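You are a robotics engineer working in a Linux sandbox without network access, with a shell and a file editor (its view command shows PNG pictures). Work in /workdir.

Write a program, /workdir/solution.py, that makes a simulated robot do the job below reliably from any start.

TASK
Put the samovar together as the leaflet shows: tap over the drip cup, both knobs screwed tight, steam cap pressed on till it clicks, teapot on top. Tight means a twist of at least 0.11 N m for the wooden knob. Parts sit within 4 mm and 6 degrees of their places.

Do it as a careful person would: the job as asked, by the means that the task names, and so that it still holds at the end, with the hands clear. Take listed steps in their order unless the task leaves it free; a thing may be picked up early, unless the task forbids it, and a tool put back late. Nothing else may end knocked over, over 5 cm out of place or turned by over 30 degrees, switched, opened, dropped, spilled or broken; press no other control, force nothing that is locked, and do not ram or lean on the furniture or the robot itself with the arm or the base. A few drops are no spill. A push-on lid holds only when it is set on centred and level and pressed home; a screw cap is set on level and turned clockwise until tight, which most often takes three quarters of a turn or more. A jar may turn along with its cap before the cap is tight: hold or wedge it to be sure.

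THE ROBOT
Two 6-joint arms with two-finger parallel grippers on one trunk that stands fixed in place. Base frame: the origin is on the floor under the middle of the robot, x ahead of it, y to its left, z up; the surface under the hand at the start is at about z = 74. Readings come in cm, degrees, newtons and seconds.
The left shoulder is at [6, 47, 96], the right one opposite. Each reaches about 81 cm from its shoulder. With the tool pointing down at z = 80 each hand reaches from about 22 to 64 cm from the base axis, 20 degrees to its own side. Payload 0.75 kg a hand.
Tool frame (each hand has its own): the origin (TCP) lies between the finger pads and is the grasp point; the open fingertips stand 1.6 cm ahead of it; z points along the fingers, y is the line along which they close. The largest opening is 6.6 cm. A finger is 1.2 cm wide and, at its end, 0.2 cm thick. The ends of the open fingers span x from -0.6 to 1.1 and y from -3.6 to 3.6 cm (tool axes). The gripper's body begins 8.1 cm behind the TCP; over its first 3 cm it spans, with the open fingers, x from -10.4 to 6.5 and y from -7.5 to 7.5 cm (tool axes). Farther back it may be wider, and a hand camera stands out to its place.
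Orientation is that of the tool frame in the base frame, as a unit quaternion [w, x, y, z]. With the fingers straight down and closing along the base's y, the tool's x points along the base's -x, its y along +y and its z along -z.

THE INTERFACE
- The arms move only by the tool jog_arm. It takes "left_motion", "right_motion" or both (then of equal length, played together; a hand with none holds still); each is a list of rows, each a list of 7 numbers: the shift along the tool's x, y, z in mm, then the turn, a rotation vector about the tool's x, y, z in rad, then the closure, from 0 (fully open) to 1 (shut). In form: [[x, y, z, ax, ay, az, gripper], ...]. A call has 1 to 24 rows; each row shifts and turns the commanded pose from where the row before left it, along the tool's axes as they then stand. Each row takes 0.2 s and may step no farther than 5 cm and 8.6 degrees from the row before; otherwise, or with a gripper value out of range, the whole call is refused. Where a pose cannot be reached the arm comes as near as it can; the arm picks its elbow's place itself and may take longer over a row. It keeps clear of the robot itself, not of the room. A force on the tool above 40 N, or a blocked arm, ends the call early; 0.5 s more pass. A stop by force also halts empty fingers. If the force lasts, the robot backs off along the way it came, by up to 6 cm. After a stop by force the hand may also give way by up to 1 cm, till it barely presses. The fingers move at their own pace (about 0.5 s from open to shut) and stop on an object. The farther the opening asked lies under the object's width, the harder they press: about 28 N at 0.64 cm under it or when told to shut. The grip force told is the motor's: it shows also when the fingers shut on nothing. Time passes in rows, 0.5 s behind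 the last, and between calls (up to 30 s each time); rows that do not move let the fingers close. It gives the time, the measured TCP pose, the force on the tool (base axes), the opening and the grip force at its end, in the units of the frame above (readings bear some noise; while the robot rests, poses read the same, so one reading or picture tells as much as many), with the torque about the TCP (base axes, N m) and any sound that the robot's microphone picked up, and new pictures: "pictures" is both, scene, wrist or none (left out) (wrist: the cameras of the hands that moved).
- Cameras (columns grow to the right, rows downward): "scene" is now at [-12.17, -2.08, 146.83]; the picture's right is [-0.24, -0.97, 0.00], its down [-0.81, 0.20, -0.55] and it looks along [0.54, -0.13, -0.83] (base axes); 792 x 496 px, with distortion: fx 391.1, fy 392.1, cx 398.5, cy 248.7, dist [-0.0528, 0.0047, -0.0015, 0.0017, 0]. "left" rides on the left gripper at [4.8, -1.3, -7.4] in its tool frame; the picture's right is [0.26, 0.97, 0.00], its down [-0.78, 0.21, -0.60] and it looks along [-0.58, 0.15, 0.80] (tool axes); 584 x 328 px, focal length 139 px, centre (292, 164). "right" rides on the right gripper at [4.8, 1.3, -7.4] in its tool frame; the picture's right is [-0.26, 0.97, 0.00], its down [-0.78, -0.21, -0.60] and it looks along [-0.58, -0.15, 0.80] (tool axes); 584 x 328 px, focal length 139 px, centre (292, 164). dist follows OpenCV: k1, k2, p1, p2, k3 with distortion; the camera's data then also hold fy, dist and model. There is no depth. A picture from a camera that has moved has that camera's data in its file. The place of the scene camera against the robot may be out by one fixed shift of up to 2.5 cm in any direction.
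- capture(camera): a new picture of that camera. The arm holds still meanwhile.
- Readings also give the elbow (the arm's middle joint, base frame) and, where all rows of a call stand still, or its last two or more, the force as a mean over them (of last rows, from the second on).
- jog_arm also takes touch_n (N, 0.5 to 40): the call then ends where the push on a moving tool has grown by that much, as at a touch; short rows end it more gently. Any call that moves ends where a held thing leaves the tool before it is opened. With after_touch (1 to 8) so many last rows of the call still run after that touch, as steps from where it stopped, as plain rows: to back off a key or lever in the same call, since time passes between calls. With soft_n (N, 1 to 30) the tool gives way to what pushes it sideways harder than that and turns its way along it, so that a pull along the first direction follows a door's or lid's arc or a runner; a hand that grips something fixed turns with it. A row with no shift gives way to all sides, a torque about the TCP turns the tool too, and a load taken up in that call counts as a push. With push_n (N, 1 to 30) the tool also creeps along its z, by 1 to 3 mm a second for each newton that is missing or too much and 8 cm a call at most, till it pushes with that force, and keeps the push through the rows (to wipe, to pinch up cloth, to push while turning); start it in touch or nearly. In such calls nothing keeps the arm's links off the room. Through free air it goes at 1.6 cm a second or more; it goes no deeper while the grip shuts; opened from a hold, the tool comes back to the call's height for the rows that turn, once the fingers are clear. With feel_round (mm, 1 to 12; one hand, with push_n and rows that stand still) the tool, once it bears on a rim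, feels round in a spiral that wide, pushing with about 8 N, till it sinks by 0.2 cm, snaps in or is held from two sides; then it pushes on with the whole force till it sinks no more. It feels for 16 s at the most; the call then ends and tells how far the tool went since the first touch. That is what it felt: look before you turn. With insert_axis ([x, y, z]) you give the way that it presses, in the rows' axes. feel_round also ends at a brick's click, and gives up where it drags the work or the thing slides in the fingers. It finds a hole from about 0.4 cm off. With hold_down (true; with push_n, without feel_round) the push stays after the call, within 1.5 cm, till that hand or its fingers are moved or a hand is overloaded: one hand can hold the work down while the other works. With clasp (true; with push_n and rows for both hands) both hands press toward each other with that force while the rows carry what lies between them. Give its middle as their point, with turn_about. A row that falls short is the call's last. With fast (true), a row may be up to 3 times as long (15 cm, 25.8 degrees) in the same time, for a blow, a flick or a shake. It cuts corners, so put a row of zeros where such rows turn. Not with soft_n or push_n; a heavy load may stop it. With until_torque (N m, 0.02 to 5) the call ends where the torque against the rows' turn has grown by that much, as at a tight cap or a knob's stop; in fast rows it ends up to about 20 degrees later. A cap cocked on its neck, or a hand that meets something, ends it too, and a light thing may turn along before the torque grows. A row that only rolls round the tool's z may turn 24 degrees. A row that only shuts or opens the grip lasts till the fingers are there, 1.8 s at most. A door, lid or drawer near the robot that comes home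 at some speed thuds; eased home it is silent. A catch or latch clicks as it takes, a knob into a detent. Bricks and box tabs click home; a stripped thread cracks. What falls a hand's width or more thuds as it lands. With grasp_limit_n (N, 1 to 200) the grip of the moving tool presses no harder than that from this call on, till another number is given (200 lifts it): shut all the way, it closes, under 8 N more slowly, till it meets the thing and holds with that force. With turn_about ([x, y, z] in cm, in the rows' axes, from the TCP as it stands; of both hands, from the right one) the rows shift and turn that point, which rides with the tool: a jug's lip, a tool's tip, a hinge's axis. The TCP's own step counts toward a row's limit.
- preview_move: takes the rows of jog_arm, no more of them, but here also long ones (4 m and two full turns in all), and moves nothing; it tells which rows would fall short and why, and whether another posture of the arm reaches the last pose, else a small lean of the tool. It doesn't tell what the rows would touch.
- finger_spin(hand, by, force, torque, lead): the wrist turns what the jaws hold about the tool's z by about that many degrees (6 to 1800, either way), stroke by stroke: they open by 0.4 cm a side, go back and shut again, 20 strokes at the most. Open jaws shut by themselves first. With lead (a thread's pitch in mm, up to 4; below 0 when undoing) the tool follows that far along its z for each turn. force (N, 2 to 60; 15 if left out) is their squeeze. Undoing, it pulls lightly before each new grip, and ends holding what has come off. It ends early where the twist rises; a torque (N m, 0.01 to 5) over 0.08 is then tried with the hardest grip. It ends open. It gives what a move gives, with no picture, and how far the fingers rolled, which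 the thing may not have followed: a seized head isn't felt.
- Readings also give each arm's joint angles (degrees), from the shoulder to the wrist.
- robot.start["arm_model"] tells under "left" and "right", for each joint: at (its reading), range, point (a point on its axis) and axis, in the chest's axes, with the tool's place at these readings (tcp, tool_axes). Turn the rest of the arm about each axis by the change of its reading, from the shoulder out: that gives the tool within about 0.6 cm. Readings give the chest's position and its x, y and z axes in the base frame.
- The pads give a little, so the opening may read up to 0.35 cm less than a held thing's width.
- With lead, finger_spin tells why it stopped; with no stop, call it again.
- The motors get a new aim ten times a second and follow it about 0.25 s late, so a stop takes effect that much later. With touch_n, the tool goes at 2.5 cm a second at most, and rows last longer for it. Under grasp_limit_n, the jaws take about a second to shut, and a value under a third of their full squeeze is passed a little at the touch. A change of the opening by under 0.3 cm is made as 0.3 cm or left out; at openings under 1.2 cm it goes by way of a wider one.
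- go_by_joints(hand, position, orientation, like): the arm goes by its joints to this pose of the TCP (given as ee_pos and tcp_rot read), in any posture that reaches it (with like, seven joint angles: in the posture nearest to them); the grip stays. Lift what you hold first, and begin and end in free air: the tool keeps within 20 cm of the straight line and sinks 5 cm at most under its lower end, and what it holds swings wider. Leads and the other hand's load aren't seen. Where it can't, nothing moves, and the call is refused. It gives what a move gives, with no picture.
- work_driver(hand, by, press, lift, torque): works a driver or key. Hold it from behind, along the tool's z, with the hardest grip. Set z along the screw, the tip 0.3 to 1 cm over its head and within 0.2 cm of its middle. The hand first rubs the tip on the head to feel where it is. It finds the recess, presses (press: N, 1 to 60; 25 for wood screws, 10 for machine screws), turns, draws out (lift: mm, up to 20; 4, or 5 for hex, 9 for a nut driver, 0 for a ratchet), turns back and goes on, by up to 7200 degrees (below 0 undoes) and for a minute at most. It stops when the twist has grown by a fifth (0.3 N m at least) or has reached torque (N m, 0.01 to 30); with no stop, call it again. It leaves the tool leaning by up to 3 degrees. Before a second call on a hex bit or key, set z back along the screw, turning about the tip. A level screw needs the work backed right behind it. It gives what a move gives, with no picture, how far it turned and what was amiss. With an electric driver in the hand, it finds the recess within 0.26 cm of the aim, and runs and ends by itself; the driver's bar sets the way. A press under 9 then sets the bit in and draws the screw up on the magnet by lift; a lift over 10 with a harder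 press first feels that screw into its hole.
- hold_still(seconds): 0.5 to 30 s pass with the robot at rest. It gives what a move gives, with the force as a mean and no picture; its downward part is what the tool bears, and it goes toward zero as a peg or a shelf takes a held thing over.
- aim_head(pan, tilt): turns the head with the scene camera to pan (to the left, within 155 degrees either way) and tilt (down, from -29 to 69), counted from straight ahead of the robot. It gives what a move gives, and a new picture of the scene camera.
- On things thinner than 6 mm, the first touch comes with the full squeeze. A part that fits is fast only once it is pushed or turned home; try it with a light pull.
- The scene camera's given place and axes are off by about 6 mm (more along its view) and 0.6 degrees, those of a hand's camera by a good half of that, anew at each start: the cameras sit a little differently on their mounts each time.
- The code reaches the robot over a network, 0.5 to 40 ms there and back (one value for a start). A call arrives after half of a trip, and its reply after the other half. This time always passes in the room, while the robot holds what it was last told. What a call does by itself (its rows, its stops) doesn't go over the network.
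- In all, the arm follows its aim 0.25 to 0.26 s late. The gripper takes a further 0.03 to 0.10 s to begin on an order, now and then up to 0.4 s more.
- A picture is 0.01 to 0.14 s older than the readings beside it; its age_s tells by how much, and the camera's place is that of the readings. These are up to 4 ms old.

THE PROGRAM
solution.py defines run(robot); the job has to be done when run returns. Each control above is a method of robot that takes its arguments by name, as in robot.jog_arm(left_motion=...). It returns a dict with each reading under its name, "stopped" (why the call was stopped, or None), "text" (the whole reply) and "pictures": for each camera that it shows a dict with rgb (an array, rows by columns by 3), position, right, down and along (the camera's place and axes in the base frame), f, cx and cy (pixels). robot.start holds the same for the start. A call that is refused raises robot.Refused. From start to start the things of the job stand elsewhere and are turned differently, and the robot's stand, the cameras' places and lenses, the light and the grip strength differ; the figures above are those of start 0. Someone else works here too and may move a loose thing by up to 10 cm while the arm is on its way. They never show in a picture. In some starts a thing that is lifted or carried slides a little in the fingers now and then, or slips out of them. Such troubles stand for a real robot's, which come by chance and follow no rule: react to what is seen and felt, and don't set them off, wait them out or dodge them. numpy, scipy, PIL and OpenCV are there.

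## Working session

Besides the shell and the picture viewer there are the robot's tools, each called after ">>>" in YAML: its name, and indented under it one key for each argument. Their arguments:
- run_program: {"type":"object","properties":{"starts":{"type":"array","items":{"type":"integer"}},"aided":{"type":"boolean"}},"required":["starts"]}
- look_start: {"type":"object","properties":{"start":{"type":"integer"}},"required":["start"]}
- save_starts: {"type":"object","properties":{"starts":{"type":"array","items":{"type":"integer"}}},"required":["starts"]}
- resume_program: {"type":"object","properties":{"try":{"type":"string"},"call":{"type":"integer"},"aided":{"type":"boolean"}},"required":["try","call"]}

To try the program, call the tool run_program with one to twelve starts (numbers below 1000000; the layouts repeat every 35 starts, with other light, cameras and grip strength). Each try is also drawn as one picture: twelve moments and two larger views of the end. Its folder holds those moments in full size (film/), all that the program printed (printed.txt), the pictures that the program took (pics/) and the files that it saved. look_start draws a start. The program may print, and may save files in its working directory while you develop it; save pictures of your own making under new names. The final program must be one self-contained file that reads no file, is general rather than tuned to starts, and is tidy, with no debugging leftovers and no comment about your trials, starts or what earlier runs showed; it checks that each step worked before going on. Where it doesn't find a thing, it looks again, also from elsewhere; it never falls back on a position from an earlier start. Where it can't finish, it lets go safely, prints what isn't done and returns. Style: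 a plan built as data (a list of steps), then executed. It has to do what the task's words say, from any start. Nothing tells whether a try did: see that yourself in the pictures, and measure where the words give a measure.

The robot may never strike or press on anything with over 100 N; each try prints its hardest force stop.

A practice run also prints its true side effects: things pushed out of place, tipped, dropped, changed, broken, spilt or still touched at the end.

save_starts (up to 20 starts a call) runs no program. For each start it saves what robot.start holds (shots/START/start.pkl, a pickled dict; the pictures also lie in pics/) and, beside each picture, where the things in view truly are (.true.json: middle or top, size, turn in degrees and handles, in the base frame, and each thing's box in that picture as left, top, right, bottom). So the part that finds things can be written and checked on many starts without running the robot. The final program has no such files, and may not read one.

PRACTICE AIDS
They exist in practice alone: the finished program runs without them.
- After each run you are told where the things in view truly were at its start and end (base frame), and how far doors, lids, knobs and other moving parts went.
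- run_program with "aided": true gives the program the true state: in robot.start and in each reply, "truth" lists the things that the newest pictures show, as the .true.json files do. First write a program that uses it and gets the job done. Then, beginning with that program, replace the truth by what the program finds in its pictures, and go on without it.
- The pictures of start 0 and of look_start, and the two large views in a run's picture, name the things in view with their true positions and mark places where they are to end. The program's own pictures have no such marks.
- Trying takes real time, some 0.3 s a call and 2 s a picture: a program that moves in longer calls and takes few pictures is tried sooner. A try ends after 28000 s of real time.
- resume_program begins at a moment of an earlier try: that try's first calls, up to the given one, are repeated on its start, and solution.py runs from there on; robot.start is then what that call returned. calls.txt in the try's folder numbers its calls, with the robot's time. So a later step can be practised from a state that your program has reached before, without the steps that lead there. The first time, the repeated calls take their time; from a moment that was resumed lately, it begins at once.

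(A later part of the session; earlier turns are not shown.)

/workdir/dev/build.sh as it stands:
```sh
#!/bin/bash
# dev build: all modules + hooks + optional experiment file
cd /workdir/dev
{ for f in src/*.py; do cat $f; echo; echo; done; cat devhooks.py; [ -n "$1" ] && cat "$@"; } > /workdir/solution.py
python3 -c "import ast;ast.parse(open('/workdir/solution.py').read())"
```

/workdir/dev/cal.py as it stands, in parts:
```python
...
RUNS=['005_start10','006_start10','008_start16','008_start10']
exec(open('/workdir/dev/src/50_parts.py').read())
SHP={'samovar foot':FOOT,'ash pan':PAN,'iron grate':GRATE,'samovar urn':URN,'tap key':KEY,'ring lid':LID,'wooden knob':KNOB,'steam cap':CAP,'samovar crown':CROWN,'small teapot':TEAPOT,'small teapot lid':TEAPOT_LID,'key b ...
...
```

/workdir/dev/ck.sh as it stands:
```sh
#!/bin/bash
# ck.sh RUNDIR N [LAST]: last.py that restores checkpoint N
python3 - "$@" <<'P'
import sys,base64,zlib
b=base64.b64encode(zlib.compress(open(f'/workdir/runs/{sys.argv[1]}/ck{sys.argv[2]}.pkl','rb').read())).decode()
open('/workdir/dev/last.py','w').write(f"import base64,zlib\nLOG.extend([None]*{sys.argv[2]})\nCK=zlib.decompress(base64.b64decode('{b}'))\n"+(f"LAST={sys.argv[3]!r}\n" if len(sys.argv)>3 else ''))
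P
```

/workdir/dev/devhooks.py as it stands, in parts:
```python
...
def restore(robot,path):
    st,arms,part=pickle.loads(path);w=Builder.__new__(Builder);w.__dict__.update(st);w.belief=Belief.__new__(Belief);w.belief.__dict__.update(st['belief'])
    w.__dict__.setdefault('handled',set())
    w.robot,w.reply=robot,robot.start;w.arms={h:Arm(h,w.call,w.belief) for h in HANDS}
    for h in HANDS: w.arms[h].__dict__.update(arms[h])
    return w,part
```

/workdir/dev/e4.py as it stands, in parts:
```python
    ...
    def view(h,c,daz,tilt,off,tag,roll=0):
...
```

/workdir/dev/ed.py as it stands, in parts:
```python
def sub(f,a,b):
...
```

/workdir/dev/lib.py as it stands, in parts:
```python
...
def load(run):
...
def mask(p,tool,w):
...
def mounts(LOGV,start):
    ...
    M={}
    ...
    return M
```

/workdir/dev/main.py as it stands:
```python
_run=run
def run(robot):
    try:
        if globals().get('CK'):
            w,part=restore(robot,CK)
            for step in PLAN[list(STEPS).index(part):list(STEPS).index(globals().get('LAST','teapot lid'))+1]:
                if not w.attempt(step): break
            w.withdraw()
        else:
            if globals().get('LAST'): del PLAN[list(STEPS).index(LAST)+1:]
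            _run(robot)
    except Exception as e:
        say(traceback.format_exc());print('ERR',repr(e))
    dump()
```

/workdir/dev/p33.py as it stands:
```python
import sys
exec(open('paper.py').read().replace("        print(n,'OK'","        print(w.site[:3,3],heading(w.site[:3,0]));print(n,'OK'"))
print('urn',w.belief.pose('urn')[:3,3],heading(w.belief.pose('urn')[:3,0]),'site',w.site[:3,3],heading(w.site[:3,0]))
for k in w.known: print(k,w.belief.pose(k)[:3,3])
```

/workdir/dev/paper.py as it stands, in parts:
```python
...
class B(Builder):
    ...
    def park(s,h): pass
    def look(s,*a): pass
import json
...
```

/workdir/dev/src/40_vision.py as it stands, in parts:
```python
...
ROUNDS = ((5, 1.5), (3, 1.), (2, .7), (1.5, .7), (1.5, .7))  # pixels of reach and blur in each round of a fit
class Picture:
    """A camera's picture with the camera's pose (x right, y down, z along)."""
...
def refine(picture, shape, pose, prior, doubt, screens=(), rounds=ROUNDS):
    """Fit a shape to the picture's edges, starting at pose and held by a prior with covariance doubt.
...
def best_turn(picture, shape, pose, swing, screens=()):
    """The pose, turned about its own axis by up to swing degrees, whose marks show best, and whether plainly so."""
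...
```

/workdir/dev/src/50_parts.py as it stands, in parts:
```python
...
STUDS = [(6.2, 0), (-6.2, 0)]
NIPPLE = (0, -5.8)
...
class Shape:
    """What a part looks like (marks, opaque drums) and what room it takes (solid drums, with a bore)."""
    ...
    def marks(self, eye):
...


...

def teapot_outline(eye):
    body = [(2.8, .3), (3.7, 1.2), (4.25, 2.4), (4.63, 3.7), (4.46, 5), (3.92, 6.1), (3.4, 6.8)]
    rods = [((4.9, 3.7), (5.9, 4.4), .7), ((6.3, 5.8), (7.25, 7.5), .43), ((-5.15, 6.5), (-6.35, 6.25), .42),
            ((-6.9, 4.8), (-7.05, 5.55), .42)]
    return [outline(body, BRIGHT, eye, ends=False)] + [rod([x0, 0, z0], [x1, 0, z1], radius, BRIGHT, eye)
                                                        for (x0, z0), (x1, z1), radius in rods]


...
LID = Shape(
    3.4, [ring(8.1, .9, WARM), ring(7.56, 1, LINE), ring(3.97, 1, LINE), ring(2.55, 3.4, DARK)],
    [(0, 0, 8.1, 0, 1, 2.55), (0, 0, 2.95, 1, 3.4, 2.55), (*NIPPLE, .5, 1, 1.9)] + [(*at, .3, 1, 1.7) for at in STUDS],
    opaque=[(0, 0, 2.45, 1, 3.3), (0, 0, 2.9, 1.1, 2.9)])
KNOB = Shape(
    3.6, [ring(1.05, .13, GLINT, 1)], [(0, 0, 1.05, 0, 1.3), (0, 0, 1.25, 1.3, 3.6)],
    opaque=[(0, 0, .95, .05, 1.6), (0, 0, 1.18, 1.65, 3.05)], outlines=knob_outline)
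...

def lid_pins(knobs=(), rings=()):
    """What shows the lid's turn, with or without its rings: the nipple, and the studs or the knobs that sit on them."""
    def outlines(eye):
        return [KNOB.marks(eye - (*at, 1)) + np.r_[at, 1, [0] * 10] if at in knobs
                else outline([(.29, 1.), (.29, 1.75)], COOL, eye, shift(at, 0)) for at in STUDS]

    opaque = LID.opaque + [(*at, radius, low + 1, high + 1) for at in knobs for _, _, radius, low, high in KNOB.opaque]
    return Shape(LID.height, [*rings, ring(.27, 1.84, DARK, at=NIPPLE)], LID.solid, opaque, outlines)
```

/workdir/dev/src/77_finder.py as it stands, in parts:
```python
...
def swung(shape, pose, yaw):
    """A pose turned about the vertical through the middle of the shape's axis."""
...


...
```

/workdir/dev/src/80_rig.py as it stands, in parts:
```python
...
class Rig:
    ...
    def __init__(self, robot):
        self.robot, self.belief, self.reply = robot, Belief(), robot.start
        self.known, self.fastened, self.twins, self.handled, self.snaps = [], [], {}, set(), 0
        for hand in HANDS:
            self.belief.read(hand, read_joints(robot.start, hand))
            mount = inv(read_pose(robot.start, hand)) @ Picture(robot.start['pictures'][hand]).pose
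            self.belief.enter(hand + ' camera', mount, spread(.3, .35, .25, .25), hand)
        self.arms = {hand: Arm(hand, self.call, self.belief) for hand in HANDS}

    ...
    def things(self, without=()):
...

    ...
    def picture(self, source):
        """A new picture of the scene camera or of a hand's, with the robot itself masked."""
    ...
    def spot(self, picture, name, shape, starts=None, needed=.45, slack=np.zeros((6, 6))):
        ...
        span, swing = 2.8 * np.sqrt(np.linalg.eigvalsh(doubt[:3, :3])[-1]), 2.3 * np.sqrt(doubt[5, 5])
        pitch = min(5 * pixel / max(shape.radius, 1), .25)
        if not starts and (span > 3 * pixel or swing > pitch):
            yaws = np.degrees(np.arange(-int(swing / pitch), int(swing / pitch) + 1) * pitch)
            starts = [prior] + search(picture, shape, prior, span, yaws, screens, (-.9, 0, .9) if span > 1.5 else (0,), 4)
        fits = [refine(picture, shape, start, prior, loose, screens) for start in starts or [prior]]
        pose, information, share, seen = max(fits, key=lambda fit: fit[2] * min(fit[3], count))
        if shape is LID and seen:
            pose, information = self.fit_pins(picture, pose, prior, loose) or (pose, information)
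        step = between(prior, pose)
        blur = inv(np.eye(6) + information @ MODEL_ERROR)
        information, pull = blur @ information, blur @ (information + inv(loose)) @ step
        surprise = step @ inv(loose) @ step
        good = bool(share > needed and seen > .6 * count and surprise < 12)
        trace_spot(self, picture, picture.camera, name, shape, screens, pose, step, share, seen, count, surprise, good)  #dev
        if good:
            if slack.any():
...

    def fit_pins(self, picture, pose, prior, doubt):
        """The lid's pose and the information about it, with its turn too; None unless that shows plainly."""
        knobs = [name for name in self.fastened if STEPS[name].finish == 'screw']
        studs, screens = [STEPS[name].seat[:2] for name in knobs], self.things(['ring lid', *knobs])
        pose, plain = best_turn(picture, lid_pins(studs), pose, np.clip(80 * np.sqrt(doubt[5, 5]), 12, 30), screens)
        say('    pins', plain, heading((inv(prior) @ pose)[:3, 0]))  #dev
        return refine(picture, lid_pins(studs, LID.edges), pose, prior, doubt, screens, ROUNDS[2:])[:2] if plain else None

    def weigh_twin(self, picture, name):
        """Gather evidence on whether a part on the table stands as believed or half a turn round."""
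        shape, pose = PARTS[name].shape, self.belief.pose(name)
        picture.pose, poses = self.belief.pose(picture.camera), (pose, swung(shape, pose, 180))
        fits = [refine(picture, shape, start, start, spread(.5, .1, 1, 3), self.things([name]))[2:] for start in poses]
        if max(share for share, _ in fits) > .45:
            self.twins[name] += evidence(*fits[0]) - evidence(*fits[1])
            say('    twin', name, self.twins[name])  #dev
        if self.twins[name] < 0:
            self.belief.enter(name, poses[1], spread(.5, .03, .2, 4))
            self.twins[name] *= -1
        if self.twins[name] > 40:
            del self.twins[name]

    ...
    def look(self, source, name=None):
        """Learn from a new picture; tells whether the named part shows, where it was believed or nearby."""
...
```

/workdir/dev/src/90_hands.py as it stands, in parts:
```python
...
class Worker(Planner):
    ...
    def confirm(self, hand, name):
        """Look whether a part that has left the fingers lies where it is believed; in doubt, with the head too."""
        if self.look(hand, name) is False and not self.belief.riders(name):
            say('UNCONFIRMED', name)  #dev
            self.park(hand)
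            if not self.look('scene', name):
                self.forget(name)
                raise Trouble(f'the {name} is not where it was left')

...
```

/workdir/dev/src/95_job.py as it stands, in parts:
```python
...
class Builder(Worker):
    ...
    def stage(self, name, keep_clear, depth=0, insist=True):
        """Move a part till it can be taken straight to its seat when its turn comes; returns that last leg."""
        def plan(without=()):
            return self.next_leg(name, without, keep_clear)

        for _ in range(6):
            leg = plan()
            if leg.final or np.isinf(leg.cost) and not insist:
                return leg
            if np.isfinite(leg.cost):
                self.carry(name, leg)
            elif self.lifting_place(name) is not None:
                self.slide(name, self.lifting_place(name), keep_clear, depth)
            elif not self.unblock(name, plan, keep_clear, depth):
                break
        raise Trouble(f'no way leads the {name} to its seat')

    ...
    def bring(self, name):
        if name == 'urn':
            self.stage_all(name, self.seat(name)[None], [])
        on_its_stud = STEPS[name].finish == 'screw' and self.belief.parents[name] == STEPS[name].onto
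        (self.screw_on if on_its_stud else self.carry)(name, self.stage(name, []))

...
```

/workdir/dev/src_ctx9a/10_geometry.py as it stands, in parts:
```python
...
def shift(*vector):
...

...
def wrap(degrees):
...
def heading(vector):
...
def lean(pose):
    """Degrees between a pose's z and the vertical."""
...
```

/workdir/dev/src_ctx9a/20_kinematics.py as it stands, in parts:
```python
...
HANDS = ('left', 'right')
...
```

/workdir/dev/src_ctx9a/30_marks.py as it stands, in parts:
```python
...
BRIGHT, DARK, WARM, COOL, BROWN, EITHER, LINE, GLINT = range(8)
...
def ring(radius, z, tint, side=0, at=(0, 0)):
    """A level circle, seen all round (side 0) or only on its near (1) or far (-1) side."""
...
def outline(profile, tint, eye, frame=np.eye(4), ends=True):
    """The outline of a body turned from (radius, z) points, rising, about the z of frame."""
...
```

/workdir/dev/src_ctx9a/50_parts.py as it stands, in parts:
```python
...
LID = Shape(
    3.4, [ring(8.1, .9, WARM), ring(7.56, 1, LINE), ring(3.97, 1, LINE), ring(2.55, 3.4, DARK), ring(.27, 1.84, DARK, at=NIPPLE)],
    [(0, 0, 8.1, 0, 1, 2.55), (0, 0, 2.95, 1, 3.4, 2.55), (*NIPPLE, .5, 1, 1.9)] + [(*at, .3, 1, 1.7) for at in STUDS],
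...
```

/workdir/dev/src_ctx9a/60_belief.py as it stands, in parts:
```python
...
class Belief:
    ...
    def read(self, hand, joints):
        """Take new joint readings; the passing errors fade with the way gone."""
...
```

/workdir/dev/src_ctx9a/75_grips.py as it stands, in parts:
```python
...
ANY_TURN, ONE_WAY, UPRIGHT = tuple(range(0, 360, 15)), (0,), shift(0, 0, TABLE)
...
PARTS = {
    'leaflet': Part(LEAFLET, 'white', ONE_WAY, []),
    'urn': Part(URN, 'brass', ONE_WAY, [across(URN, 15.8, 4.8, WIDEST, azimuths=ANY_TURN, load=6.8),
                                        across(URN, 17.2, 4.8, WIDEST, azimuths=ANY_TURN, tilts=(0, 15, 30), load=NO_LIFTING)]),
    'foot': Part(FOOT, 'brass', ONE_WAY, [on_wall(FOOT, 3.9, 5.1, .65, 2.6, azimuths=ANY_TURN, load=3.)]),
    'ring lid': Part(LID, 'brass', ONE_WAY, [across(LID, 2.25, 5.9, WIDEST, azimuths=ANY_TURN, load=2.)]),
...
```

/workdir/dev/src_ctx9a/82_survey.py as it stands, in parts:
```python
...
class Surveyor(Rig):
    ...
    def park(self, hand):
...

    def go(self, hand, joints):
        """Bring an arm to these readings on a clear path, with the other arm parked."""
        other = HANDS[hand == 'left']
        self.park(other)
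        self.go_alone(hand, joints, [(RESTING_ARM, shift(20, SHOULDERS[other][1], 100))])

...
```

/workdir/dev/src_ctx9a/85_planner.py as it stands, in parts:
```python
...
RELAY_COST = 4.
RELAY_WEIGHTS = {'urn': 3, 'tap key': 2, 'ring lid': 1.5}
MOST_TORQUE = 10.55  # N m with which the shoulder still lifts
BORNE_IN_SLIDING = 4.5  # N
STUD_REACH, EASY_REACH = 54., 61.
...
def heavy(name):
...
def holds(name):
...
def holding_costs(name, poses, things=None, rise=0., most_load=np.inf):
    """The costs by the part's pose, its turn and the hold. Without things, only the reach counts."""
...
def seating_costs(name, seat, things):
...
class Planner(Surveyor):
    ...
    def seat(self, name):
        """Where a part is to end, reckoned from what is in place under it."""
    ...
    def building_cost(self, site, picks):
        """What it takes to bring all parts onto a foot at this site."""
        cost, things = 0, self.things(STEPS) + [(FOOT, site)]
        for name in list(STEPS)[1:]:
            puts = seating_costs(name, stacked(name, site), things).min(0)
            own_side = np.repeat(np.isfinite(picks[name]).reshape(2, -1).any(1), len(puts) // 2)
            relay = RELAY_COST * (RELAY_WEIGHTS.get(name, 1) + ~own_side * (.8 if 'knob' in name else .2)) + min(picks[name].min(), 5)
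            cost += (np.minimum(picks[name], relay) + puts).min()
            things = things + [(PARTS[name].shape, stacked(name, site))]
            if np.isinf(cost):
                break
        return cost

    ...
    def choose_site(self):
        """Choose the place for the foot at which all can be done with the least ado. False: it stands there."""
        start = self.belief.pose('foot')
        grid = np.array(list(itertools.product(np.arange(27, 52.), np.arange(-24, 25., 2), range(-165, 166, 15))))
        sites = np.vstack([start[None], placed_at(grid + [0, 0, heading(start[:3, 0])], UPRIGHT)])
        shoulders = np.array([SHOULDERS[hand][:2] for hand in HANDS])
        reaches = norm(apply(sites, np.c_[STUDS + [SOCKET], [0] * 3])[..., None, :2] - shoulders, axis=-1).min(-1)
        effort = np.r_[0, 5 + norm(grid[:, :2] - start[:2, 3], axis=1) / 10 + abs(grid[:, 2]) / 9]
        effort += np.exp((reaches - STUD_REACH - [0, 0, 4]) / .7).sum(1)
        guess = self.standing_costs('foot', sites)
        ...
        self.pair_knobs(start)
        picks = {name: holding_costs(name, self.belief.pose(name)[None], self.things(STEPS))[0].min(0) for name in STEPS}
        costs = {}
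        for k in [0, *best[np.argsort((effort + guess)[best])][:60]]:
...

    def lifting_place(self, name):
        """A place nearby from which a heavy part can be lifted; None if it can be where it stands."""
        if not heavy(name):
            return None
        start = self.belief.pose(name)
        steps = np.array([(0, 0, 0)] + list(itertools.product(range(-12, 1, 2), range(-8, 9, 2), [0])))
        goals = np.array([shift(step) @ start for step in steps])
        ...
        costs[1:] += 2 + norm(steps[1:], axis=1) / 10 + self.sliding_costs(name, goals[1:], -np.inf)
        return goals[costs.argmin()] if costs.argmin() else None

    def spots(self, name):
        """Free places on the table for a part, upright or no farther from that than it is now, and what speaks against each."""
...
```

```bash
cd /workdir/dev; python3 - <<'E'
from ed import sub
sub('50_parts.py','''    3.4, [ring(8.1, .9, WARM), ring(7.56, 1, LINE), ring(3.97, 1, LINE), ring(2.55, 3.4, DARK)],''',
'''    3.4, [ring(8.1, .9, WARM), ring(7.56, 1, LINE), ring(3.97, 1, LINE), ring(2.55, 3.4, DARK), ring(.27, 1.84, DARK, at=NIPPLE)],''')
sub('50_parts.py','''    opaque=[(0, 0, 2.45, 1, 3.3), (0, 0, 2.9, 1.1, 2.9)])
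''','''    opaque=[(0, 0, 2.45, 1, 3.3), (0, 0, 2.9, 1.1, 2.9)], outlines=lambda eye: stud_outlines(eye, ()))
LID_RINGS = Shape(3.4, LID.edges[:-1], LID.solid, LID.opaque)
''')
s=open('src/50_parts.py').read()
s=s[:s.index('\n\ndef lid_pins')]
s=s.replace('''def teapot_outline(eye):''','''def stud_outlines(eye, knobs):
    return [KNOB.marks(eye - (*at, 1)) + np.r_[at, 1, [0] * 10] if at in knobs
            else outline([(.29, 1.), (.29, 1.75)], COOL, eye, shift(at, 0)) for at in STUDS]


def lid_pins(knobs=(), rings=()):
    """What shows the lid's turn, with or without its rings: the nipple, and the studs or the knobs that sit on them."""
    opaque = LID.opaque + [(*at, radius, low + 1, high + 1) for at in knobs for _, _, radius, low, high in KNOB.opaque]
    return Shape(LID.height, [*rings, LID.edges[-1]], LID.solid, opaque, lambda eye: stud_outlines(eye, knobs))


def teapot_outline(eye):''')
open('src/50_parts.py','w').write(s)
sub('80_rig.py',"self.fit_pins(picture, pose, prior, loose) or (pose, information)","self.fit_lid(picture, pose, prior, loose)")
sub('80_rig.py','''def fit_pins(self, picture, pose, prior, doubt):
        """The lid's pose and the information about it, with its turn too; None unless that shows plainly."""''','''def fit_lid(self, picture, pose, prior, doubt):
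        """The lid's pose and the information about it, which tells of its turn only where that shows plainly."""''')
sub('80_rig.py','''        pose, plain = best_turn(''','''        turned, plain = best_turn(''')
sub('80_rig.py',"inv(prior) @ pose)[:3, 0]))  #dev","inv(prior) @ turned)[:3, 0]))  #dev")
sub('80_rig.py','''        return refine(picture, lid_pins(studs, LID.edges), pose, prior, doubt, screens, ROUNDS[2:])[:2] if plain else None
''','''        shape, pose = (lid_pins(studs, LID_RINGS.edges), turned) if plain else (LID_RINGS, pose)
        return refine(picture, shape, pose, prior, doubt, screens, ROUNDS[2:])[:2]
''')
E
cat > ly2.py <<'E'
exec(open('lib.py').read())
import os
for d in sorted(glob.glob('/workdir/runs/0[12]*/log.pkl'))[-45:]:
    try: L,V=pickle.load(open(d,'rb'))
    except Exception: continue
    M=mounts(V,0);o=[]
    if not M: continue
    for i,name,camera,cp,pose,others,good,share in V:
        if name!='ring lid' or not good or pose[2,3]>75 or not L[i-1] or len(o)>5: continue
        r=L[i-1][2];h=camera.split()[0];t=[t for t in r.get('truth',[]) if t['name']=='ring lid']
        if not t: continue
        p=Picture(r['pictures'][h],cp)
        if h!='scene':
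            mask(p,cp@inv(M[h]),r[h+'_width']);p.free=cv2.erode(p.free,np.ones((5,5)));p.free[285:]=0
        scr=[(PARTS[n].shape,g) for n,g in others]
        q,pl=best_turn(p,lid_pins(),pose,180,scr);q2,pl2=best_turn(p,lid_pins(),pose,15,scr)
        o.append(f"{h[0]}d{norm(pose[:3,3]-cp[:3,3]):.0f}:{wrap(t[0]['yaw']-heading(q[:3,0])):.0f}{'+' if pl else '?'}{'+' if pl2 else '?'}")
    print(d.split('/')[-2],*o)
E
OMP_NUM_THREADS=1 python3 ly2.py
```

```text
010_start7
011_start7 ld35:4++ ld33:2?+ ld37:-179?+
012_start7 ld35:5++ ld33:1?? ld35:-179??
013_start2 rd25:180?? rd22:180??
014_start2 rd25:179?? rd22:180??
015_start2 rd24:180?? rd22:180??
016_start2 rd25:180?? rd22:180?? rd26:-0++ rd28:180?? rd28:179?? rd28:179?+
017_start2 rd25:180?? rd23:180?? rd25:-1++ rd30:-180?? rd28:-180?? rd29:179??
018_start2 rd25:180?? rd23:180?? rd28:-1++ rd29:-179?? rd28:-180?? rd28:179??
019_start2 rd25:180?? rd22:180?? rd27:-1++ rd28:-120?? rd29:15?? rd30:-1++
020_start2 rd25:179??
021_start2 rd25:180?? rd23:180?? rd27:-1++ rd29:-123?? rd29:179?+ rd28:179?+
022_start35
022_start40
022_start43
022_start49
022_start53
022_start54
022_start59
022_start64
022_start66
022_start67
023_start70 sd96:1++ ld63:2++ ld65:1++ rd39:1++ rd38:2++ ld55:-180??
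023_start73 sd103:1++ rd41:-0++ rd39:1++ ld65:-179?? ld60:180?+
023_start77 sd102:0++ ld59:1?+ ld61:0++ rd42:2++ rd41:1++ ld29:1??
023_start86 sd98:-1++ ld55:0++ ld56:-1++ rd42:-0++ rd42:-0++ rd16:-0++
024_start70 sd96:1++ ld65:1++ rd39:1++ rd38:2++ rd34:0++ rd33:1++
024_start72 sd98:-1++ ld65:-1++ rd40:-1++ rd39:-1++ ld51:180?? rd24:-1++
024_start74 sd98:1++ ld52:1?+ ld53:1?+ rd44:-180?+ rd45:-1?+ ld21:-180?+
024_start75 sd102:-1++ ld64:-0++ rd43:0++ rd42:1?+ ld47:-179?? ld45:-179??
027_start101 sd98:-0++ ld50:180?? ld52:-0++ rd45:178?? rd46:-0++ ld24:-0?+
027_start102 sd105:-1++ rd44:-1++ rd41:-1++ rd32:179?? rd23:3?+ rd23:-0++
027_start104 sd99:0++ ld57:-0++ rd45:180?+ rd45:0?? rd48:180?? ld27:-0++
027_start105 sd97:-0++ ld65:-0++ rd38:0++ rd37:2++
027_start108 sd103:1++ rd41:-0++ rd39:1++ ld60:180?+ ld42:1?? ld41:-3??
027_start109 sd97:1++ ld53:-1?+ ld54:1++ rd44:-179?+ rd45:-1?+ ld21:-180?+
027_start110 sd103:-0++ ld64:-1?+ rd43:0++ rd41:1?? ld47:180?? ld46:4??
027_start111 sd104:0++ rd45:-0++ rd44:1?+ ld46:-180?? ld45:178?? ld32:0++
027_start113 sd107:1++ ld64:-179?? rd53:3++ rd40:1?? rd39:-42?? rd40:1??
027_start117 sd96:0++ ld60:-180?+ rd41:1++ rd40:-1++ ld51:36?? ld50:126??
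```

```bash
cd /workdir/dev; python3 - <<'E'
from ed import sub
sub('80_rig.py','''        picture.pose, poses = self.belief.pose(picture.camera), (pose, swung(shape, pose, 180))
''','''        picture.pose, poses = self.belief.pose(picture.camera), [pose, swung(shape, pose, 180)]
        if shape is LID:
            poses[1] = best_turn(picture, lid_pins(), poses[1], 165, self.things([name]))[0]
''')
sub('80_rig.py',"stands as believed or half a turn round.","stands as believed or the other way round.")
sub('82_survey.py','''    def go(self, hand, joints):''','''    def overlook(self, name=None):
        """Look with the head, with both arms out of its view."""
        for hand in HANDS:
            self.park(hand)
        return self.look('scene', name)

    def go(self, hand, joints):''')
sub('90_hands.py','''            self.park(hand)
            if not self.look('scene', name):
''','''            if not self.overlook(name):
''')
sub('95_job.py','''            for hand in HANDS:
                self.park(hand)
            self.look('scene')
''','''            self.overlook()
''')
sub('95_job.py','''        if name == 'urn':
''','''        if name in self.twins and PARTS[name].turns == ONE_WAY:
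            self.overlook()
        if name == 'urn':
''')
E
sed -i 's/    def look(s,\*a): pass/    def look(s,*a): pass\n    def overlook(s,*a): pass/' paper.py
cat >> p33.py <<'E'
name='urn';start=w.belief.pose(name)[None]
then=w.things([name]);print('reach only',holding_costs(name,start).min(),'with things',holding_costs(name,start,then).min())
print('puts',seating_costs(name,w.seat(name),then).min(0).reshape(2,-1).min(1))
pk=holding_costs(name,start,then)[0].min(0);H=holds(name)
for k in np.flatnonzero(np.isfinite(pk)): print(H[k][0],round(pk[k],2),'tilt',round(180-lean(H[k][2])),'az',round(heading(H[k][2][:3,0])))
pk=holding_costs(name,start)[0].min(0)
for k in np.flatnonzero(np.isfinite(pk)): print('free',H[k][0],round(pk[k],2),'tilt',round(180-lean(H[k][2])),'az',round(heading(H[k][2][:3,0])))
sp,dr=w.spots(name);print(len(sp));hc=holding_costs(name,sp).min((1,2));print(np.c_[sp[:,:2,3],hc][np.isfinite(hc)])
E
OMP_NUM_THREADS=1 python3 p33.py 33 | tail -n +15
```

```text
key block [40. 41. 74.]
reach only 0.5100397094984862 with things 0.5565512702955141
puts [ inf 0.47]
left 1.73 tilt 10 az 180
left 0.91 tilt 20 az 180
left 0.78 tilt 30 az 180
left 1.0 tilt 40 az 180
left 1.33 tilt 48 az 180
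left 1.68 tilt 54 az 180
left 2.29 tilt 10 az -165
left 1.46 tilt 20 az -165
left 1.22 tilt 30 az -165
left 1.33 tilt 40 az -165
left 1.57 tilt 48 az -165
left 1.83 tilt 54 az -165
left 2.63 tilt 20 az -150
left 2.47 tilt 30 az -150
left 2.63 tilt 40 az -150
left 2.94 tilt 48 az -150
left 3.27 tilt 54 az -150
left 3.66 tilt 54 az -120
left 3.29 tilt 48 az -120
left 2.95 tilt 40 az -120
left 2.77 tilt 30 az -120
left 2.92 tilt 20 az -120
left 1.91 tilt 54 az -105
left 1.66 tilt 48 az -105
left 1.43 tilt 40 az -105
left 1.36 tilt 30 az -105
left 1.65 tilt 20 az -105
left 2.57 tilt 10 az -105
left 1.67 tilt 54 az -90
left 1.34 tilt 48 az -90
left 1.03 tilt 40 az -90
left 0.85 tilt 30 az -90
left 1.03 tilt 20 az -90
left 1.98 tilt 10 az -90
left 2.01 tilt 54 az -75
left 1.44 tilt 48 az -75
left 0.99 tilt 40 az -75
left 0.66 tilt 30 az -75
left 0.74 tilt 20 az -75
left 1.62 tilt 10 az -75
left 2.59 tilt 48 az -60
left 1.38 tilt 40 az -60
left 0.61 tilt 30 az -60
left 0.6 tilt 20 az -60
left 1.43 tilt 10 az -60
left 0.62 tilt 30 az -45
left 0.56 tilt 20 az -45
left 1.36 tilt 10 az -45
left 3.01 tilt 48 az -30
left 1.5 tilt 40 az -30
left 0.61 tilt 30 az -30
left 0.59 tilt 20 az -30
left 1.41 tilt 10 az -30
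left 2.14 tilt 54 az -15
left 1.49 tilt 48 az -15
left 1.0 tilt 40 az -15
left 0.64 tilt 30 az -15
left 0.71 tilt 20 az -15
left 1.59 tilt 10 az -15
left 1.68 tilt 54 az 0
left 1.33 tilt 48 az 0
left 1.01 tilt 40 az 0
left 0.81 tilt 30 az 0
left 0.98 tilt 20 az 0
left 1.93 tilt 10 az 0
left 1.84 tilt 54 az 15
left 1.58 tilt 48 az 15
left 1.35 tilt 40 az 15
left 1.26 tilt 30 az 15
left 1.54 tilt 20 az 15
left 2.48 tilt 10 az 15
left 3.25 tilt 54 az 30
left 2.93 tilt 48 az 30
left 2.63 tilt 40 az 30
left 2.5 tilt 30 az 30
left 2.7 tilt 20 az 30
left 2.86 tilt 20 az 60
left 2.75 tilt 30 az 60
left 2.95 tilt 40 az 60
left 3.31 tilt 48 az 60
left 3.69 tilt 54 az 60
left 2.39 tilt 10 az 75
left 1.56 tilt 20 az 75
left 1.32 tilt 30 az 75
left 1.41 tilt 40 az 75
left 1.65 tilt 48 az 75
left 1.91 tilt 54 az 75
left 1.79 tilt 10 az 90
left 0.96 tilt 20 az 90
left 0.81 tilt 30 az 90
left 1.02 tilt 40 az 90
left 1.34 tilt 48 az 90
left 1.67 tilt 54 az 90
left 1.56 tilt 10 az 105
left 0.73 tilt 20 az 105
left 0.64 tilt 30 az 105
left 0.99 tilt 40 az 105
left 1.45 tilt 48 az 105
left 2.05 tilt 54 az 105
left 1.51 tilt 20 az 120
left 0.86 tilt 30 az 120
left 1.42 tilt 40 az 120
left 2.62 tilt 48 az 120
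left 1.92 tilt 20 az 150
left 1.06 tilt 30 az 150
left 1.54 tilt 40 az 150
left 1.58 tilt 10 az 165
left 0.73 tilt 20 az 165
left 0.63 tilt 30 az 165
left 1.0 tilt 40 az 165
left 1.5 tilt 48 az 165
left 2.19 tilt 54 az 165
free left 1.69 tilt 10 az 180
free left 0.86 tilt 20 az 180
free left 0.73 tilt 30 az 180
free left 0.95 tilt 40 az 180
free left 1.28 tilt 48 az 180
free left 1.63 tilt 54 az 180
free left 2.25 tilt 10 az -165
free left 1.41 tilt 20 az -165
free left 1.17 tilt 30 az -165
free left 1.28 tilt 40 az -165
free left 1.53 tilt 48 az -165
free left 1.79 tilt 54 az -165
free left 2.59 tilt 20 az -150
free left 2.43 tilt 30 az -150
free left 2.58 tilt 40 az -150
free left 2.89 tilt 48 az -150
free left 3.23 tilt 54 az -150
free left 3.62 tilt 54 az -120
free left 3.25 tilt 48 az -120
free left 2.9 tilt 40 az -120
free left 2.73 tilt 30 az -120
free left 2.87 tilt 20 az -120
free left 1.87 tilt 54 az -105
free left 1.62 tilt 48 az -105
free left 1.39 tilt 40 az -105
free left 1.31 tilt 30 az -105
free left 1.6 tilt 20 az -105
free left 2.53 tilt 10 az -105
free left 1.62 tilt 54 az -90
free left 1.29 tilt 48 az -90
free left 0.98 tilt 40 az -90
free left 0.8 tilt 30 az -90
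free left 0.99 tilt 20 az -90
free left 1.94 tilt 10 az -90
free left 1.97 tilt 54 az -75
free left 1.4 tilt 48 az -75
free left 0.94 tilt 40 az -75
free left 0.61 tilt 30 az -75
free left 0.69 tilt 20 az -75
free left 1.58 tilt 10 az -75
free left 2.55 tilt 48 az -60
free left 1.34 tilt 40 az -60
free left 0.56 tilt 30 az -60
free left 0.55 tilt 20 az -60
free left 1.38 tilt 10 az -60
free left 0.58 tilt 30 az -45
free left 0.51 tilt 20 az -45
free left 1.31 tilt 10 az -45
free left 2.96 tilt 48 az -30
free left 1.45 tilt 40 az -30
free left 0.56 tilt 30 az -30
free left 0.54 tilt 20 az -30
free left 1.37 tilt 10 az -30
free left 2.09 tilt 54 az -15
free left 1.45 tilt 48 az -15
free left 0.96 tilt 40 az -15
free left 0.6 tilt 30 az -15
free left 0.67 tilt 20 az -15
free left 1.54 tilt 10 az -15
free left 1.63 tilt 54 az 0
free left 1.29 tilt 48 az 0
free left 0.96 tilt 40 az 0
free left 0.76 tilt 30 az 0
free left 0.94 tilt 20 az 0
free left 1.88 tilt 10 az 0
free left 1.79 tilt 54 az 15
free left 1.54 tilt 48 az 15
free left 1.3 tilt 40 az 15
free left 1.22 tilt 30 az 15
free left 1.5 tilt 20 az 15
free left 2.44 tilt 10 az 15
free left 3.21 tilt 54 az 30
free left 2.88 tilt 48 az 30
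free left 2.59 tilt 40 az 30
free left 2.46 tilt 30 az 30
free left 2.65 tilt 20 az 30
free left 2.81 tilt 20 az 60
free left 2.7 tilt 30 az 60
free left 2.91 tilt 40 az 60
free left 3.26 tilt 48 az 60
free left 3.64 tilt 54 az 60
free left 2.34 tilt 10 az 75
free left 1.51 tilt 20 az 75
free left 1.27 tilt 30 az 75
free left 1.37 tilt 40 az 75
free left 1.61 tilt 48 az 75
free left 1.86 tilt 54 az 75
free left 1.74 tilt 10 az 90
free left 0.91 tilt 20 az 90
free left 0.77 tilt 30 az 90
free left 0.97 tilt 40 az 90
free left 1.29 tilt 48 az 90
free left 1.62 tilt 54 az 90
free left 1.52 tilt 10 az 105
free left 0.68 tilt 20 az 105
free left 0.59 tilt 30 az 105
free left 0.94 tilt 40 az 105
free left 1.4 tilt 48 az 105
free left 2.0 tilt 54 az 105
free left 1.46 tilt 20 az 120
free left 0.81 tilt 30 az 120
free left 1.37 tilt 40 az 120
free left 2.58 tilt 48 az 120
free left 1.88 tilt 20 az 150
free left 1.02 tilt 30 az 150
free left 1.49 tilt 40 az 150
free left 1.54 tilt 10 az 165
free left 0.68 tilt 20 az 165
free left 0.58 tilt 30 az 165
free left 0.96 tilt 40 az 165
free left 1.45 tilt 48 az 165
free left 2.15 tilt 54 az 165
73
[[ 57.53  35.38   0.67]
 [ 59.27  20.78   4.63]
 [ 55.44  34.98   0.37]
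 [ 59.77  31.49   1.67]
 [ 57.48  20.61   2.97]
 [ 53.8   28.85   0.41]
 [ 59.37  37.75   0.94]
 [ 58.34  24.26   2.35]
 [ 56.48  28.3    0.85]
 [ 53.69  29.59   0.36]
 [ 48.06  30.42   0.06]
 [ 56.43  22.73   1.67]
 [ 56.3   34.12   0.57]
 [ 54.69  29.64   0.51]
 [ 58.02  48.21   0.59]
 [ 52.7   27.27   0.35]
 [ 59.02  28.4    1.79]
 [ 57.18  24.27   1.69]
 [ 46.88 -21.74   0.18]
 [ 59.8   32.16   1.63]
 [ 59.27  23.17   3.52]
 [ 58.09  34.47   0.79]
 [ 56.7   36.99   0.52]
 [ 59.28  28.01   1.94]
 [ 53.83  31.5    0.31]
 [ 56.86  30.7    0.76]
 [ 59.96  42.91   0.92]
 [ 58.29  34.1    0.86]
 [ 58.15  38.43   0.67]
 [ 58.16  38.22   0.68]
 [ 40.13  27.34   0.01]
 [ 58.74  36.54   0.83]
 [ 55.95  16.75   3.46]
 [ 58.03  24.82   1.94]
 [ 50.99  32.5    0.13]
 [ 57.83  19.47   3.85]
 [ 39.7   27.     0.  ]
 [ 56.42  18.2    3.12]
 [ 55.76  26.86   0.81]
 [ 47.92  30.13   0.06]
 [ 59.75  37.03   1.11]
 [ 59.21  34.1    1.14]
 [ 55.74  29.7    0.65]
 [ 59.42  22.15   4.09]
 [ 58.36  22.28   2.96]
 [ 57.05  37.44   0.58]
 [ 56.72  24.95   1.44]
 [ 55.79  22.82   1.46]
 [ 57.13  17.46   4.22]
 [ 58.95  35.48   0.94]
 [ 55.93  19.59   2.18]
 [ 56.42  37.11   0.45]]
```

```bash
cd /workdir/dev; python3 - <<'E'
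from ed import sub
p='85_planner.py'
sub(p,"RELAY_WEIGHTS = {'urn': 3, 'tap key': 2, 'ring lid': 1.5}\n","RELAY_WEIGHTS = {'urn': 3, 'tap key': 2, 'ring lid': 1.5}\nHANDOVER_WEIGHTS = {'urn': 5, 'first knob': .8, 'second knob': .8}\n")
sub(p,"~own_side * (.8 if 'knob' in name else .2))","~own_side * HANDOVER_WEIGHTS.get(name, .2))")
sub(p,'''        picks = {name: holding_costs(name, self.belief.pose(name)[None], self.things(STEPS))[0].min(0) for name in STEPS}
''','''        picks = {name: holding_costs(name, self.lifting_place(name)[None], self.things(STEPS))[0].min(0) for name in STEPS}
''')
sub(p,'''        """A place nearby from which a heavy part can be lifted; None if it can be where it stands."""
        if not heavy(name):
            return None
        start = self.belief.pose(name)
''','''        """Where a part is best lifted from: where it stands or, for a heavy one that is too far out, a place nearby."""
        start = self.belief.pose(name)
        if not heavy(name):
            return start
''')
sub(p,"        return goals[costs.argmin()] if costs.argmin() else None\n","        return goals[costs.argmin()]\n")
sub('95_job.py',"            elif self.lifting_place(name) is not None:\n","            elif not np.allclose(self.lifting_place(name), self.belief.pose(name)):\n")
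E
(nohup bash pp.sh > /tmp/pp.out 2>&1 &); ./ck.sh 027_start111 358 'tap key'; ./build.sh main.py last.py; grep -v "spot\|inch\|dip " ../runs/027_start111/say.txt | sed -n '/STEP tap key/,$p' | cut -c1-200 | head -24; ls ../runs/027_start111/*.pkl
```

```text
[345] STEP tap key t 574.2
[345] LEG tap key left cost 1.7 True [45. 51. 74.] -> [24.  7. 83.] yaw 76 lean 0 tilt 0
[357]   pick tap key left miss [ 0.07  0.01 -0.14  0.   -0.    0.01] [  5.99  25.29 109.79  -0.06  44.26 -44.79] TRUE z [74.0, 80.3] c [45.4, 50.9, 77.1] tilt 0 yaw -129.0 belief-err [-0.15 -0.08  0.0
[359]   width 0.49
[362]   in hand [-0.1   0.    0.14  0.1  -0.58 -0.28] TRUE z [76.9, 83.2] c [45.3, 50.9, 80.1] tilt 1 yaw -130.0 belief-err [-0.1  -0.07  0.01]
[363] STOPPED jog_arm stopped in row 19 (left hand): the held thing left the tool; the commanded pose is now the measured one
[363] SOUND heard: thud
[363] TROUBLE the left arm was stopped: stopped in row 19 (left hand): the held thing left the tool; the commanded pose is now the measured one
[365] STEP tap key t 609.0
[368]    find tap key
[368]     locate 0.55 0.32 [43.47 32.34 74.  ]
[370]    find tap key
[370]     locate 0.74 0.30 [44.75 33.49 74.  ]
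[370] LEG tap key left cost 1.7 True [45. 33. 74.] -> [24.  7. 84.] yaw 76 lean 0 tilt 0
[373]    find tap key
[373]     locate 0.76 0.44 [45.72 34.11 73.98]
[373] TROUBLE the tap key has moved
[373] STEP tap key t 624.6
[373] LEG tap key left cost 1.7 True [46. 34. 74.] -> [24.  7. 84.] yaw -104 lean 0 tilt 0
[377]    find tap key
[377]     locate 0.70 0.35 [45.94 33.56 74.  ]
[377] TROUBLE the tap key has moved
[377] STEP tap key t 633.5
[377] LEG tap key left cost 1.7 True [46. 34. 74.] -> [24.  7. 84.] yaw 76 lean 0 tilt 0
../runs/027_start111/ck187.pkl
../runs/027_start111/ck232.pkl
../runs/027_start111/ck272.pkl
../runs/027_start111/ck293.pkl
../runs/027_start111/ck3.pkl
../runs/027_start111/ck345.pkl
../runs/027_start111/ck365.pkl
../runs/027_start111/ck373.pkl
../runs/027_start111/ck377.pkl
../runs/027_start111/ck380.pkl
../runs/027_start111/ck383.pkl
../runs/027_start111/log.pklTraceback (most recent call last):
  File "<stdin>", line 2, in <module>
FileNotFoundError: [Errno 2] No such file or directory: '/workdir/runs/027_start111/ck358.pkl'
```

```bash
cd /workdir/dev; sed -i "s/w.__dict__.setdefault('handled',set())/w.__dict__.setdefault('handled',set(PARTS))/" devhooks.py; ./ck.sh 027_start111 365 'tap key'; ./build.sh main.py last.py
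```

```text
(no output)
```

>>> resume_program:
  try: "027_start111"
  call: 365
  aided: true

```text
start 111: the program ran to its end; ended at 1235 s after 260 calls; force stops 0; side effects: sam key on the floor; picture: runs/029_start111/film.png
truly, at the start (base frame, cm): samovar foot middle [49.4, 4.0, 77.1], turned -103.0 degrees; ash pan middle [38.9, -8.9, 75.0], turned 88.0 degrees; iron grate middle [40.8, -18.3, 75.4], turned -151.0 degrees; samovar urn middle [58.8, 33.2, 82.9], turned 123.0 degrees; ring lid middle [60.4, -18.4, 75.7], turned -103.0 degrees; samovar crown middle [62.2, -36.6, 76.2], turned -98.0 degrees; small teapot middle [47.0, -47.4, 77.9], turned -55.0 degrees; small teapot lid middle [37.8, -29.5, 75.6], turned 24.0 degrees; tap key middle [31.2, 5.4, 77.1], turned 154.0 degrees; wooden knob middle [32.9, 0.4, 75.2], turned 20.0 degrees; wooden knob middle [35.1, 25.1, 75.2], turned -35.0 degrees; steam cap middle [32.2, -14.3, 75.0], turned -27.0 degrees; key block middle [35.0, 36.0, 75.1], turned -90.0 degrees
truly, at the end (base frame, cm): samovar foot middle [30.8, 5.1, 77.1], turned -104.0 degrees; samovar urn middle [33.0, 4.7, 88.3], turned -105.0 degrees; ring lid middle [60.4, -18.4, 75.7], turned -103.0 degrees; samovar crown middle [62.2, -36.6, 76.2], turned -98.0 degrees; small teapot middle [47.0, -47.4, 77.9], turned -55.0 degrees; small teapot lid middle [37.8, -29.5, 75.6], turned 24.0 degrees; wooden knob middle [35.6, -54.5, 75.8], turned -42.0 degrees; wooden knob middle [36.3, 54.5, 75.8], turned 67.0 degrees; steam cap middle [32.2, -14.3, 75.0], turned -27.0 degrees; key block middle [35.0, 36.0, 75.1], turned -90.0 degrees
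tap key: the tap key does not show where it was
tap key: the tap key is not where it was left
tap key: not found: tap key
tap key: not found: tap key
tap key: not found: tap key
tap key: not found: tap key
```

```bash
cd /workdir/runs/029_start111; grep -v "spot\|inch\|dip " say.txt | cut -c1-210 | head -70; cat printed.txt
```

```text
[365] STEP tap key t 609.0
[368]     pins True 0.03942308532596798
[368]    find tap key
[368]     locate 0.56 0.32 [43.48 32.3  74.  ]
[368]     locate 0.48 0.33 [44.46 37.29 75.35]
[368]     locate 0.62 0.53 [46.41 37.38 74.44]
[368]     twin tap key 19.627682786273688
[368] LEG tap key left cost 3.1 True [46. 37. 74.] -> [24.  7. 84.] yaw -104 lean 0 tilt 40
[372]    find tap key
[372]     locate 0.61 0.34 [46.18 33.2  73.99]
[372]     locate 0.48 0.24 [46.68 38.68 75.39]
[372]     locate 0.35 0.28 [50.71 32.47 74.44]
[372] TROUBLE the tap key does not show where it was
[373] STEP tap key t 626.5
[376]     pins True 0.0439177324473795
[376]    find tap key
[376]     locate 0.55 0.33 [43.48 32.33 74.  ]
[376]     locate 0.93 0.71 [44.71 30.3  75.34]
[376]     locate 0.61 0.51 [46.68 37.35 74.44]
[376]     twin tap key 46.864611961472995
[376] LEG tap key left cost 2.9 True [45. 30. 75.] -> [24.  7. 84.] yaw 76 lean 0 tilt 48
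[380]     pins False 1.225935540703677
[382]     pins False 8.455977955149057
[386]   pick tap key left miss [-0.03  0.03 -0.11 -0.    0.    0.  ] [  1.38  51.5   84.56 -43.06  77.88 140.81] TRUE z [73.3, 76.3] c [46.3, 33.0, 74.8] tilt 99 yaw -29.0 belief-err [ 1.05 -4.59  0.09]
[388]   width 3.12
[391]     pins False -0.04800605591938967
[391] UNSEEN in hand tap key
[391]   in hand [ 0.17 -0.01 -0.03  0.06 -0.29  0.1 ] TRUE z [76.2, 79.2] c [46.0, 32.9, 77.7] tilt 99 yaw -30.0 belief-err [ 1.05 -4.63  0.08]
[396] UNSEEN in hand tap key
[398] UNSEEN in hand tap key
[401]   settled [-0.02 -0.15  2.96 -0.94 -0.24  0.03] TRUE z [86.7, 93.0] c [24.7, 6.7, 89.9] tilt 0 yaw -100.0 belief-err [-0.27 -0.3  -0.27]
[407]   poke [0. 0.] [ 0.01  0.28  1.57  0.84 -0.15  0.36] TRUE z [85.3, 91.7] c [24.7, 7.0, 88.5] tilt 2 yaw -100.0 belief-err [-0.23 -0.17 -0.26]
[407]   sunk 0.78
[410]   down [ 0.05  0.24  0.15  0.82 -0.    0.04]
[412]   opened [-0.09  0.05 -0.15 -0.44 -0.41  0.11]
[414]   placed tap key [-0.38  0.23  0.31 -0.61  4.33  2.38] TRUE z [83.6, 89.9] c [24.7, 7.0, 86.7] tilt 0 yaw -100.0 belief-err [-0.61 -0.21  0.28]
[414]   yaw doubt tap key 1.309888219350427
[418]     pins True 0.030888218807310176
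[418]   misfit tap key [  -0.15   -0.49    0.27    2.42   -7.04 -176.4 ] TRUE z [83.6, 89.9] c [24.7, 7.0, 86.7] tilt 0 yaw -100.0 belief-err [-0.67 -0.17  0.22]
[418] LEG tap key right cost 2.6 True [24.  7. 84.] -> [24.  7. 84.] yaw 76 lean 0 tilt 48
[425]     pins False -12.06583925977122
[434]   pick tap key right miss [ 0.01  0.09  0.02  0.01 -0.    0.01] [ 85.68  54.93  43.19 -42.95  89.71 101.53] TRUE z [83.6, 89.9] c [24.7, 7.0, 86.7] tilt 0 yaw -100.0 belief-err [-0.67 -0.17  0.23]
[436]   width 3.12
[439] UNSEEN in hand tap key
[439]   in hand [-0.06  0.07 -0.11 -0.8   0.09  0.32] TRUE z [86.7, 93.0] c [24.8, 7.1, 89.8] tilt 0 yaw -100.0 belief-err [-0.7  -0.25  0.23]
[441] UNSEEN in hand tap key
[443] UNSEEN in hand tap key
[448]   settled [0.04 0.1  2.98 0.56 0.03 0.02] TRUE z [86.3, 92.7] c [25.0, 6.8, 89.5] tilt 5 yaw -103.0 belief-err [-0.49 -0.15  0.16]
[457]   poke [0. 0.] [-0.31  0.13  1.54 -0.63 -0.12  0.49] TRUE z [84.8, 91.3] c [24.6, 6.9, 88.0] tilt 5 yaw -102.0 belief-err [-0.44 -0.22  0.23]
[457]   sunk 0.81
[461]   down [ 0.17  0.18  0.35  0.72 -0.5  -0.3 ]
[463] SOUND heard: thud, thud, thud, thud
[463]   opened [ 0.15  0.11  0.15 -0.1  -0.15 -0.72]
[464] SOUND heard: thud
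[465] UNCONFIRMED tap key
[469]     pins True 0.04864821951026091
[469] TROUBLE the tap key is not where it was left
[469] STEP tap key t 770.8
[470]     pins True 0.005985601758606341
[470]    find tap key
[470]     locate -1.00 0.00 None
[470]     locate -1.00 0.00 None
[470]     locate -1.00 0.00 None
[472]    find tap key
[472]     locate -1.00 0.00 None
[472]     locate -1.00 0.00 None
[472]     locate -1.00 0.00 None
[474]     pins True 0.8862858989386182
[474]    find tap key
[474]     locate -1.00 0.00 None
tap key: the tap key does not show where it was
tap key: the tap key is not where it was left
tap key: not found: tap key
tap key: not found: tap key
tap key: not found: tap key
tap key: not found: tap key
```

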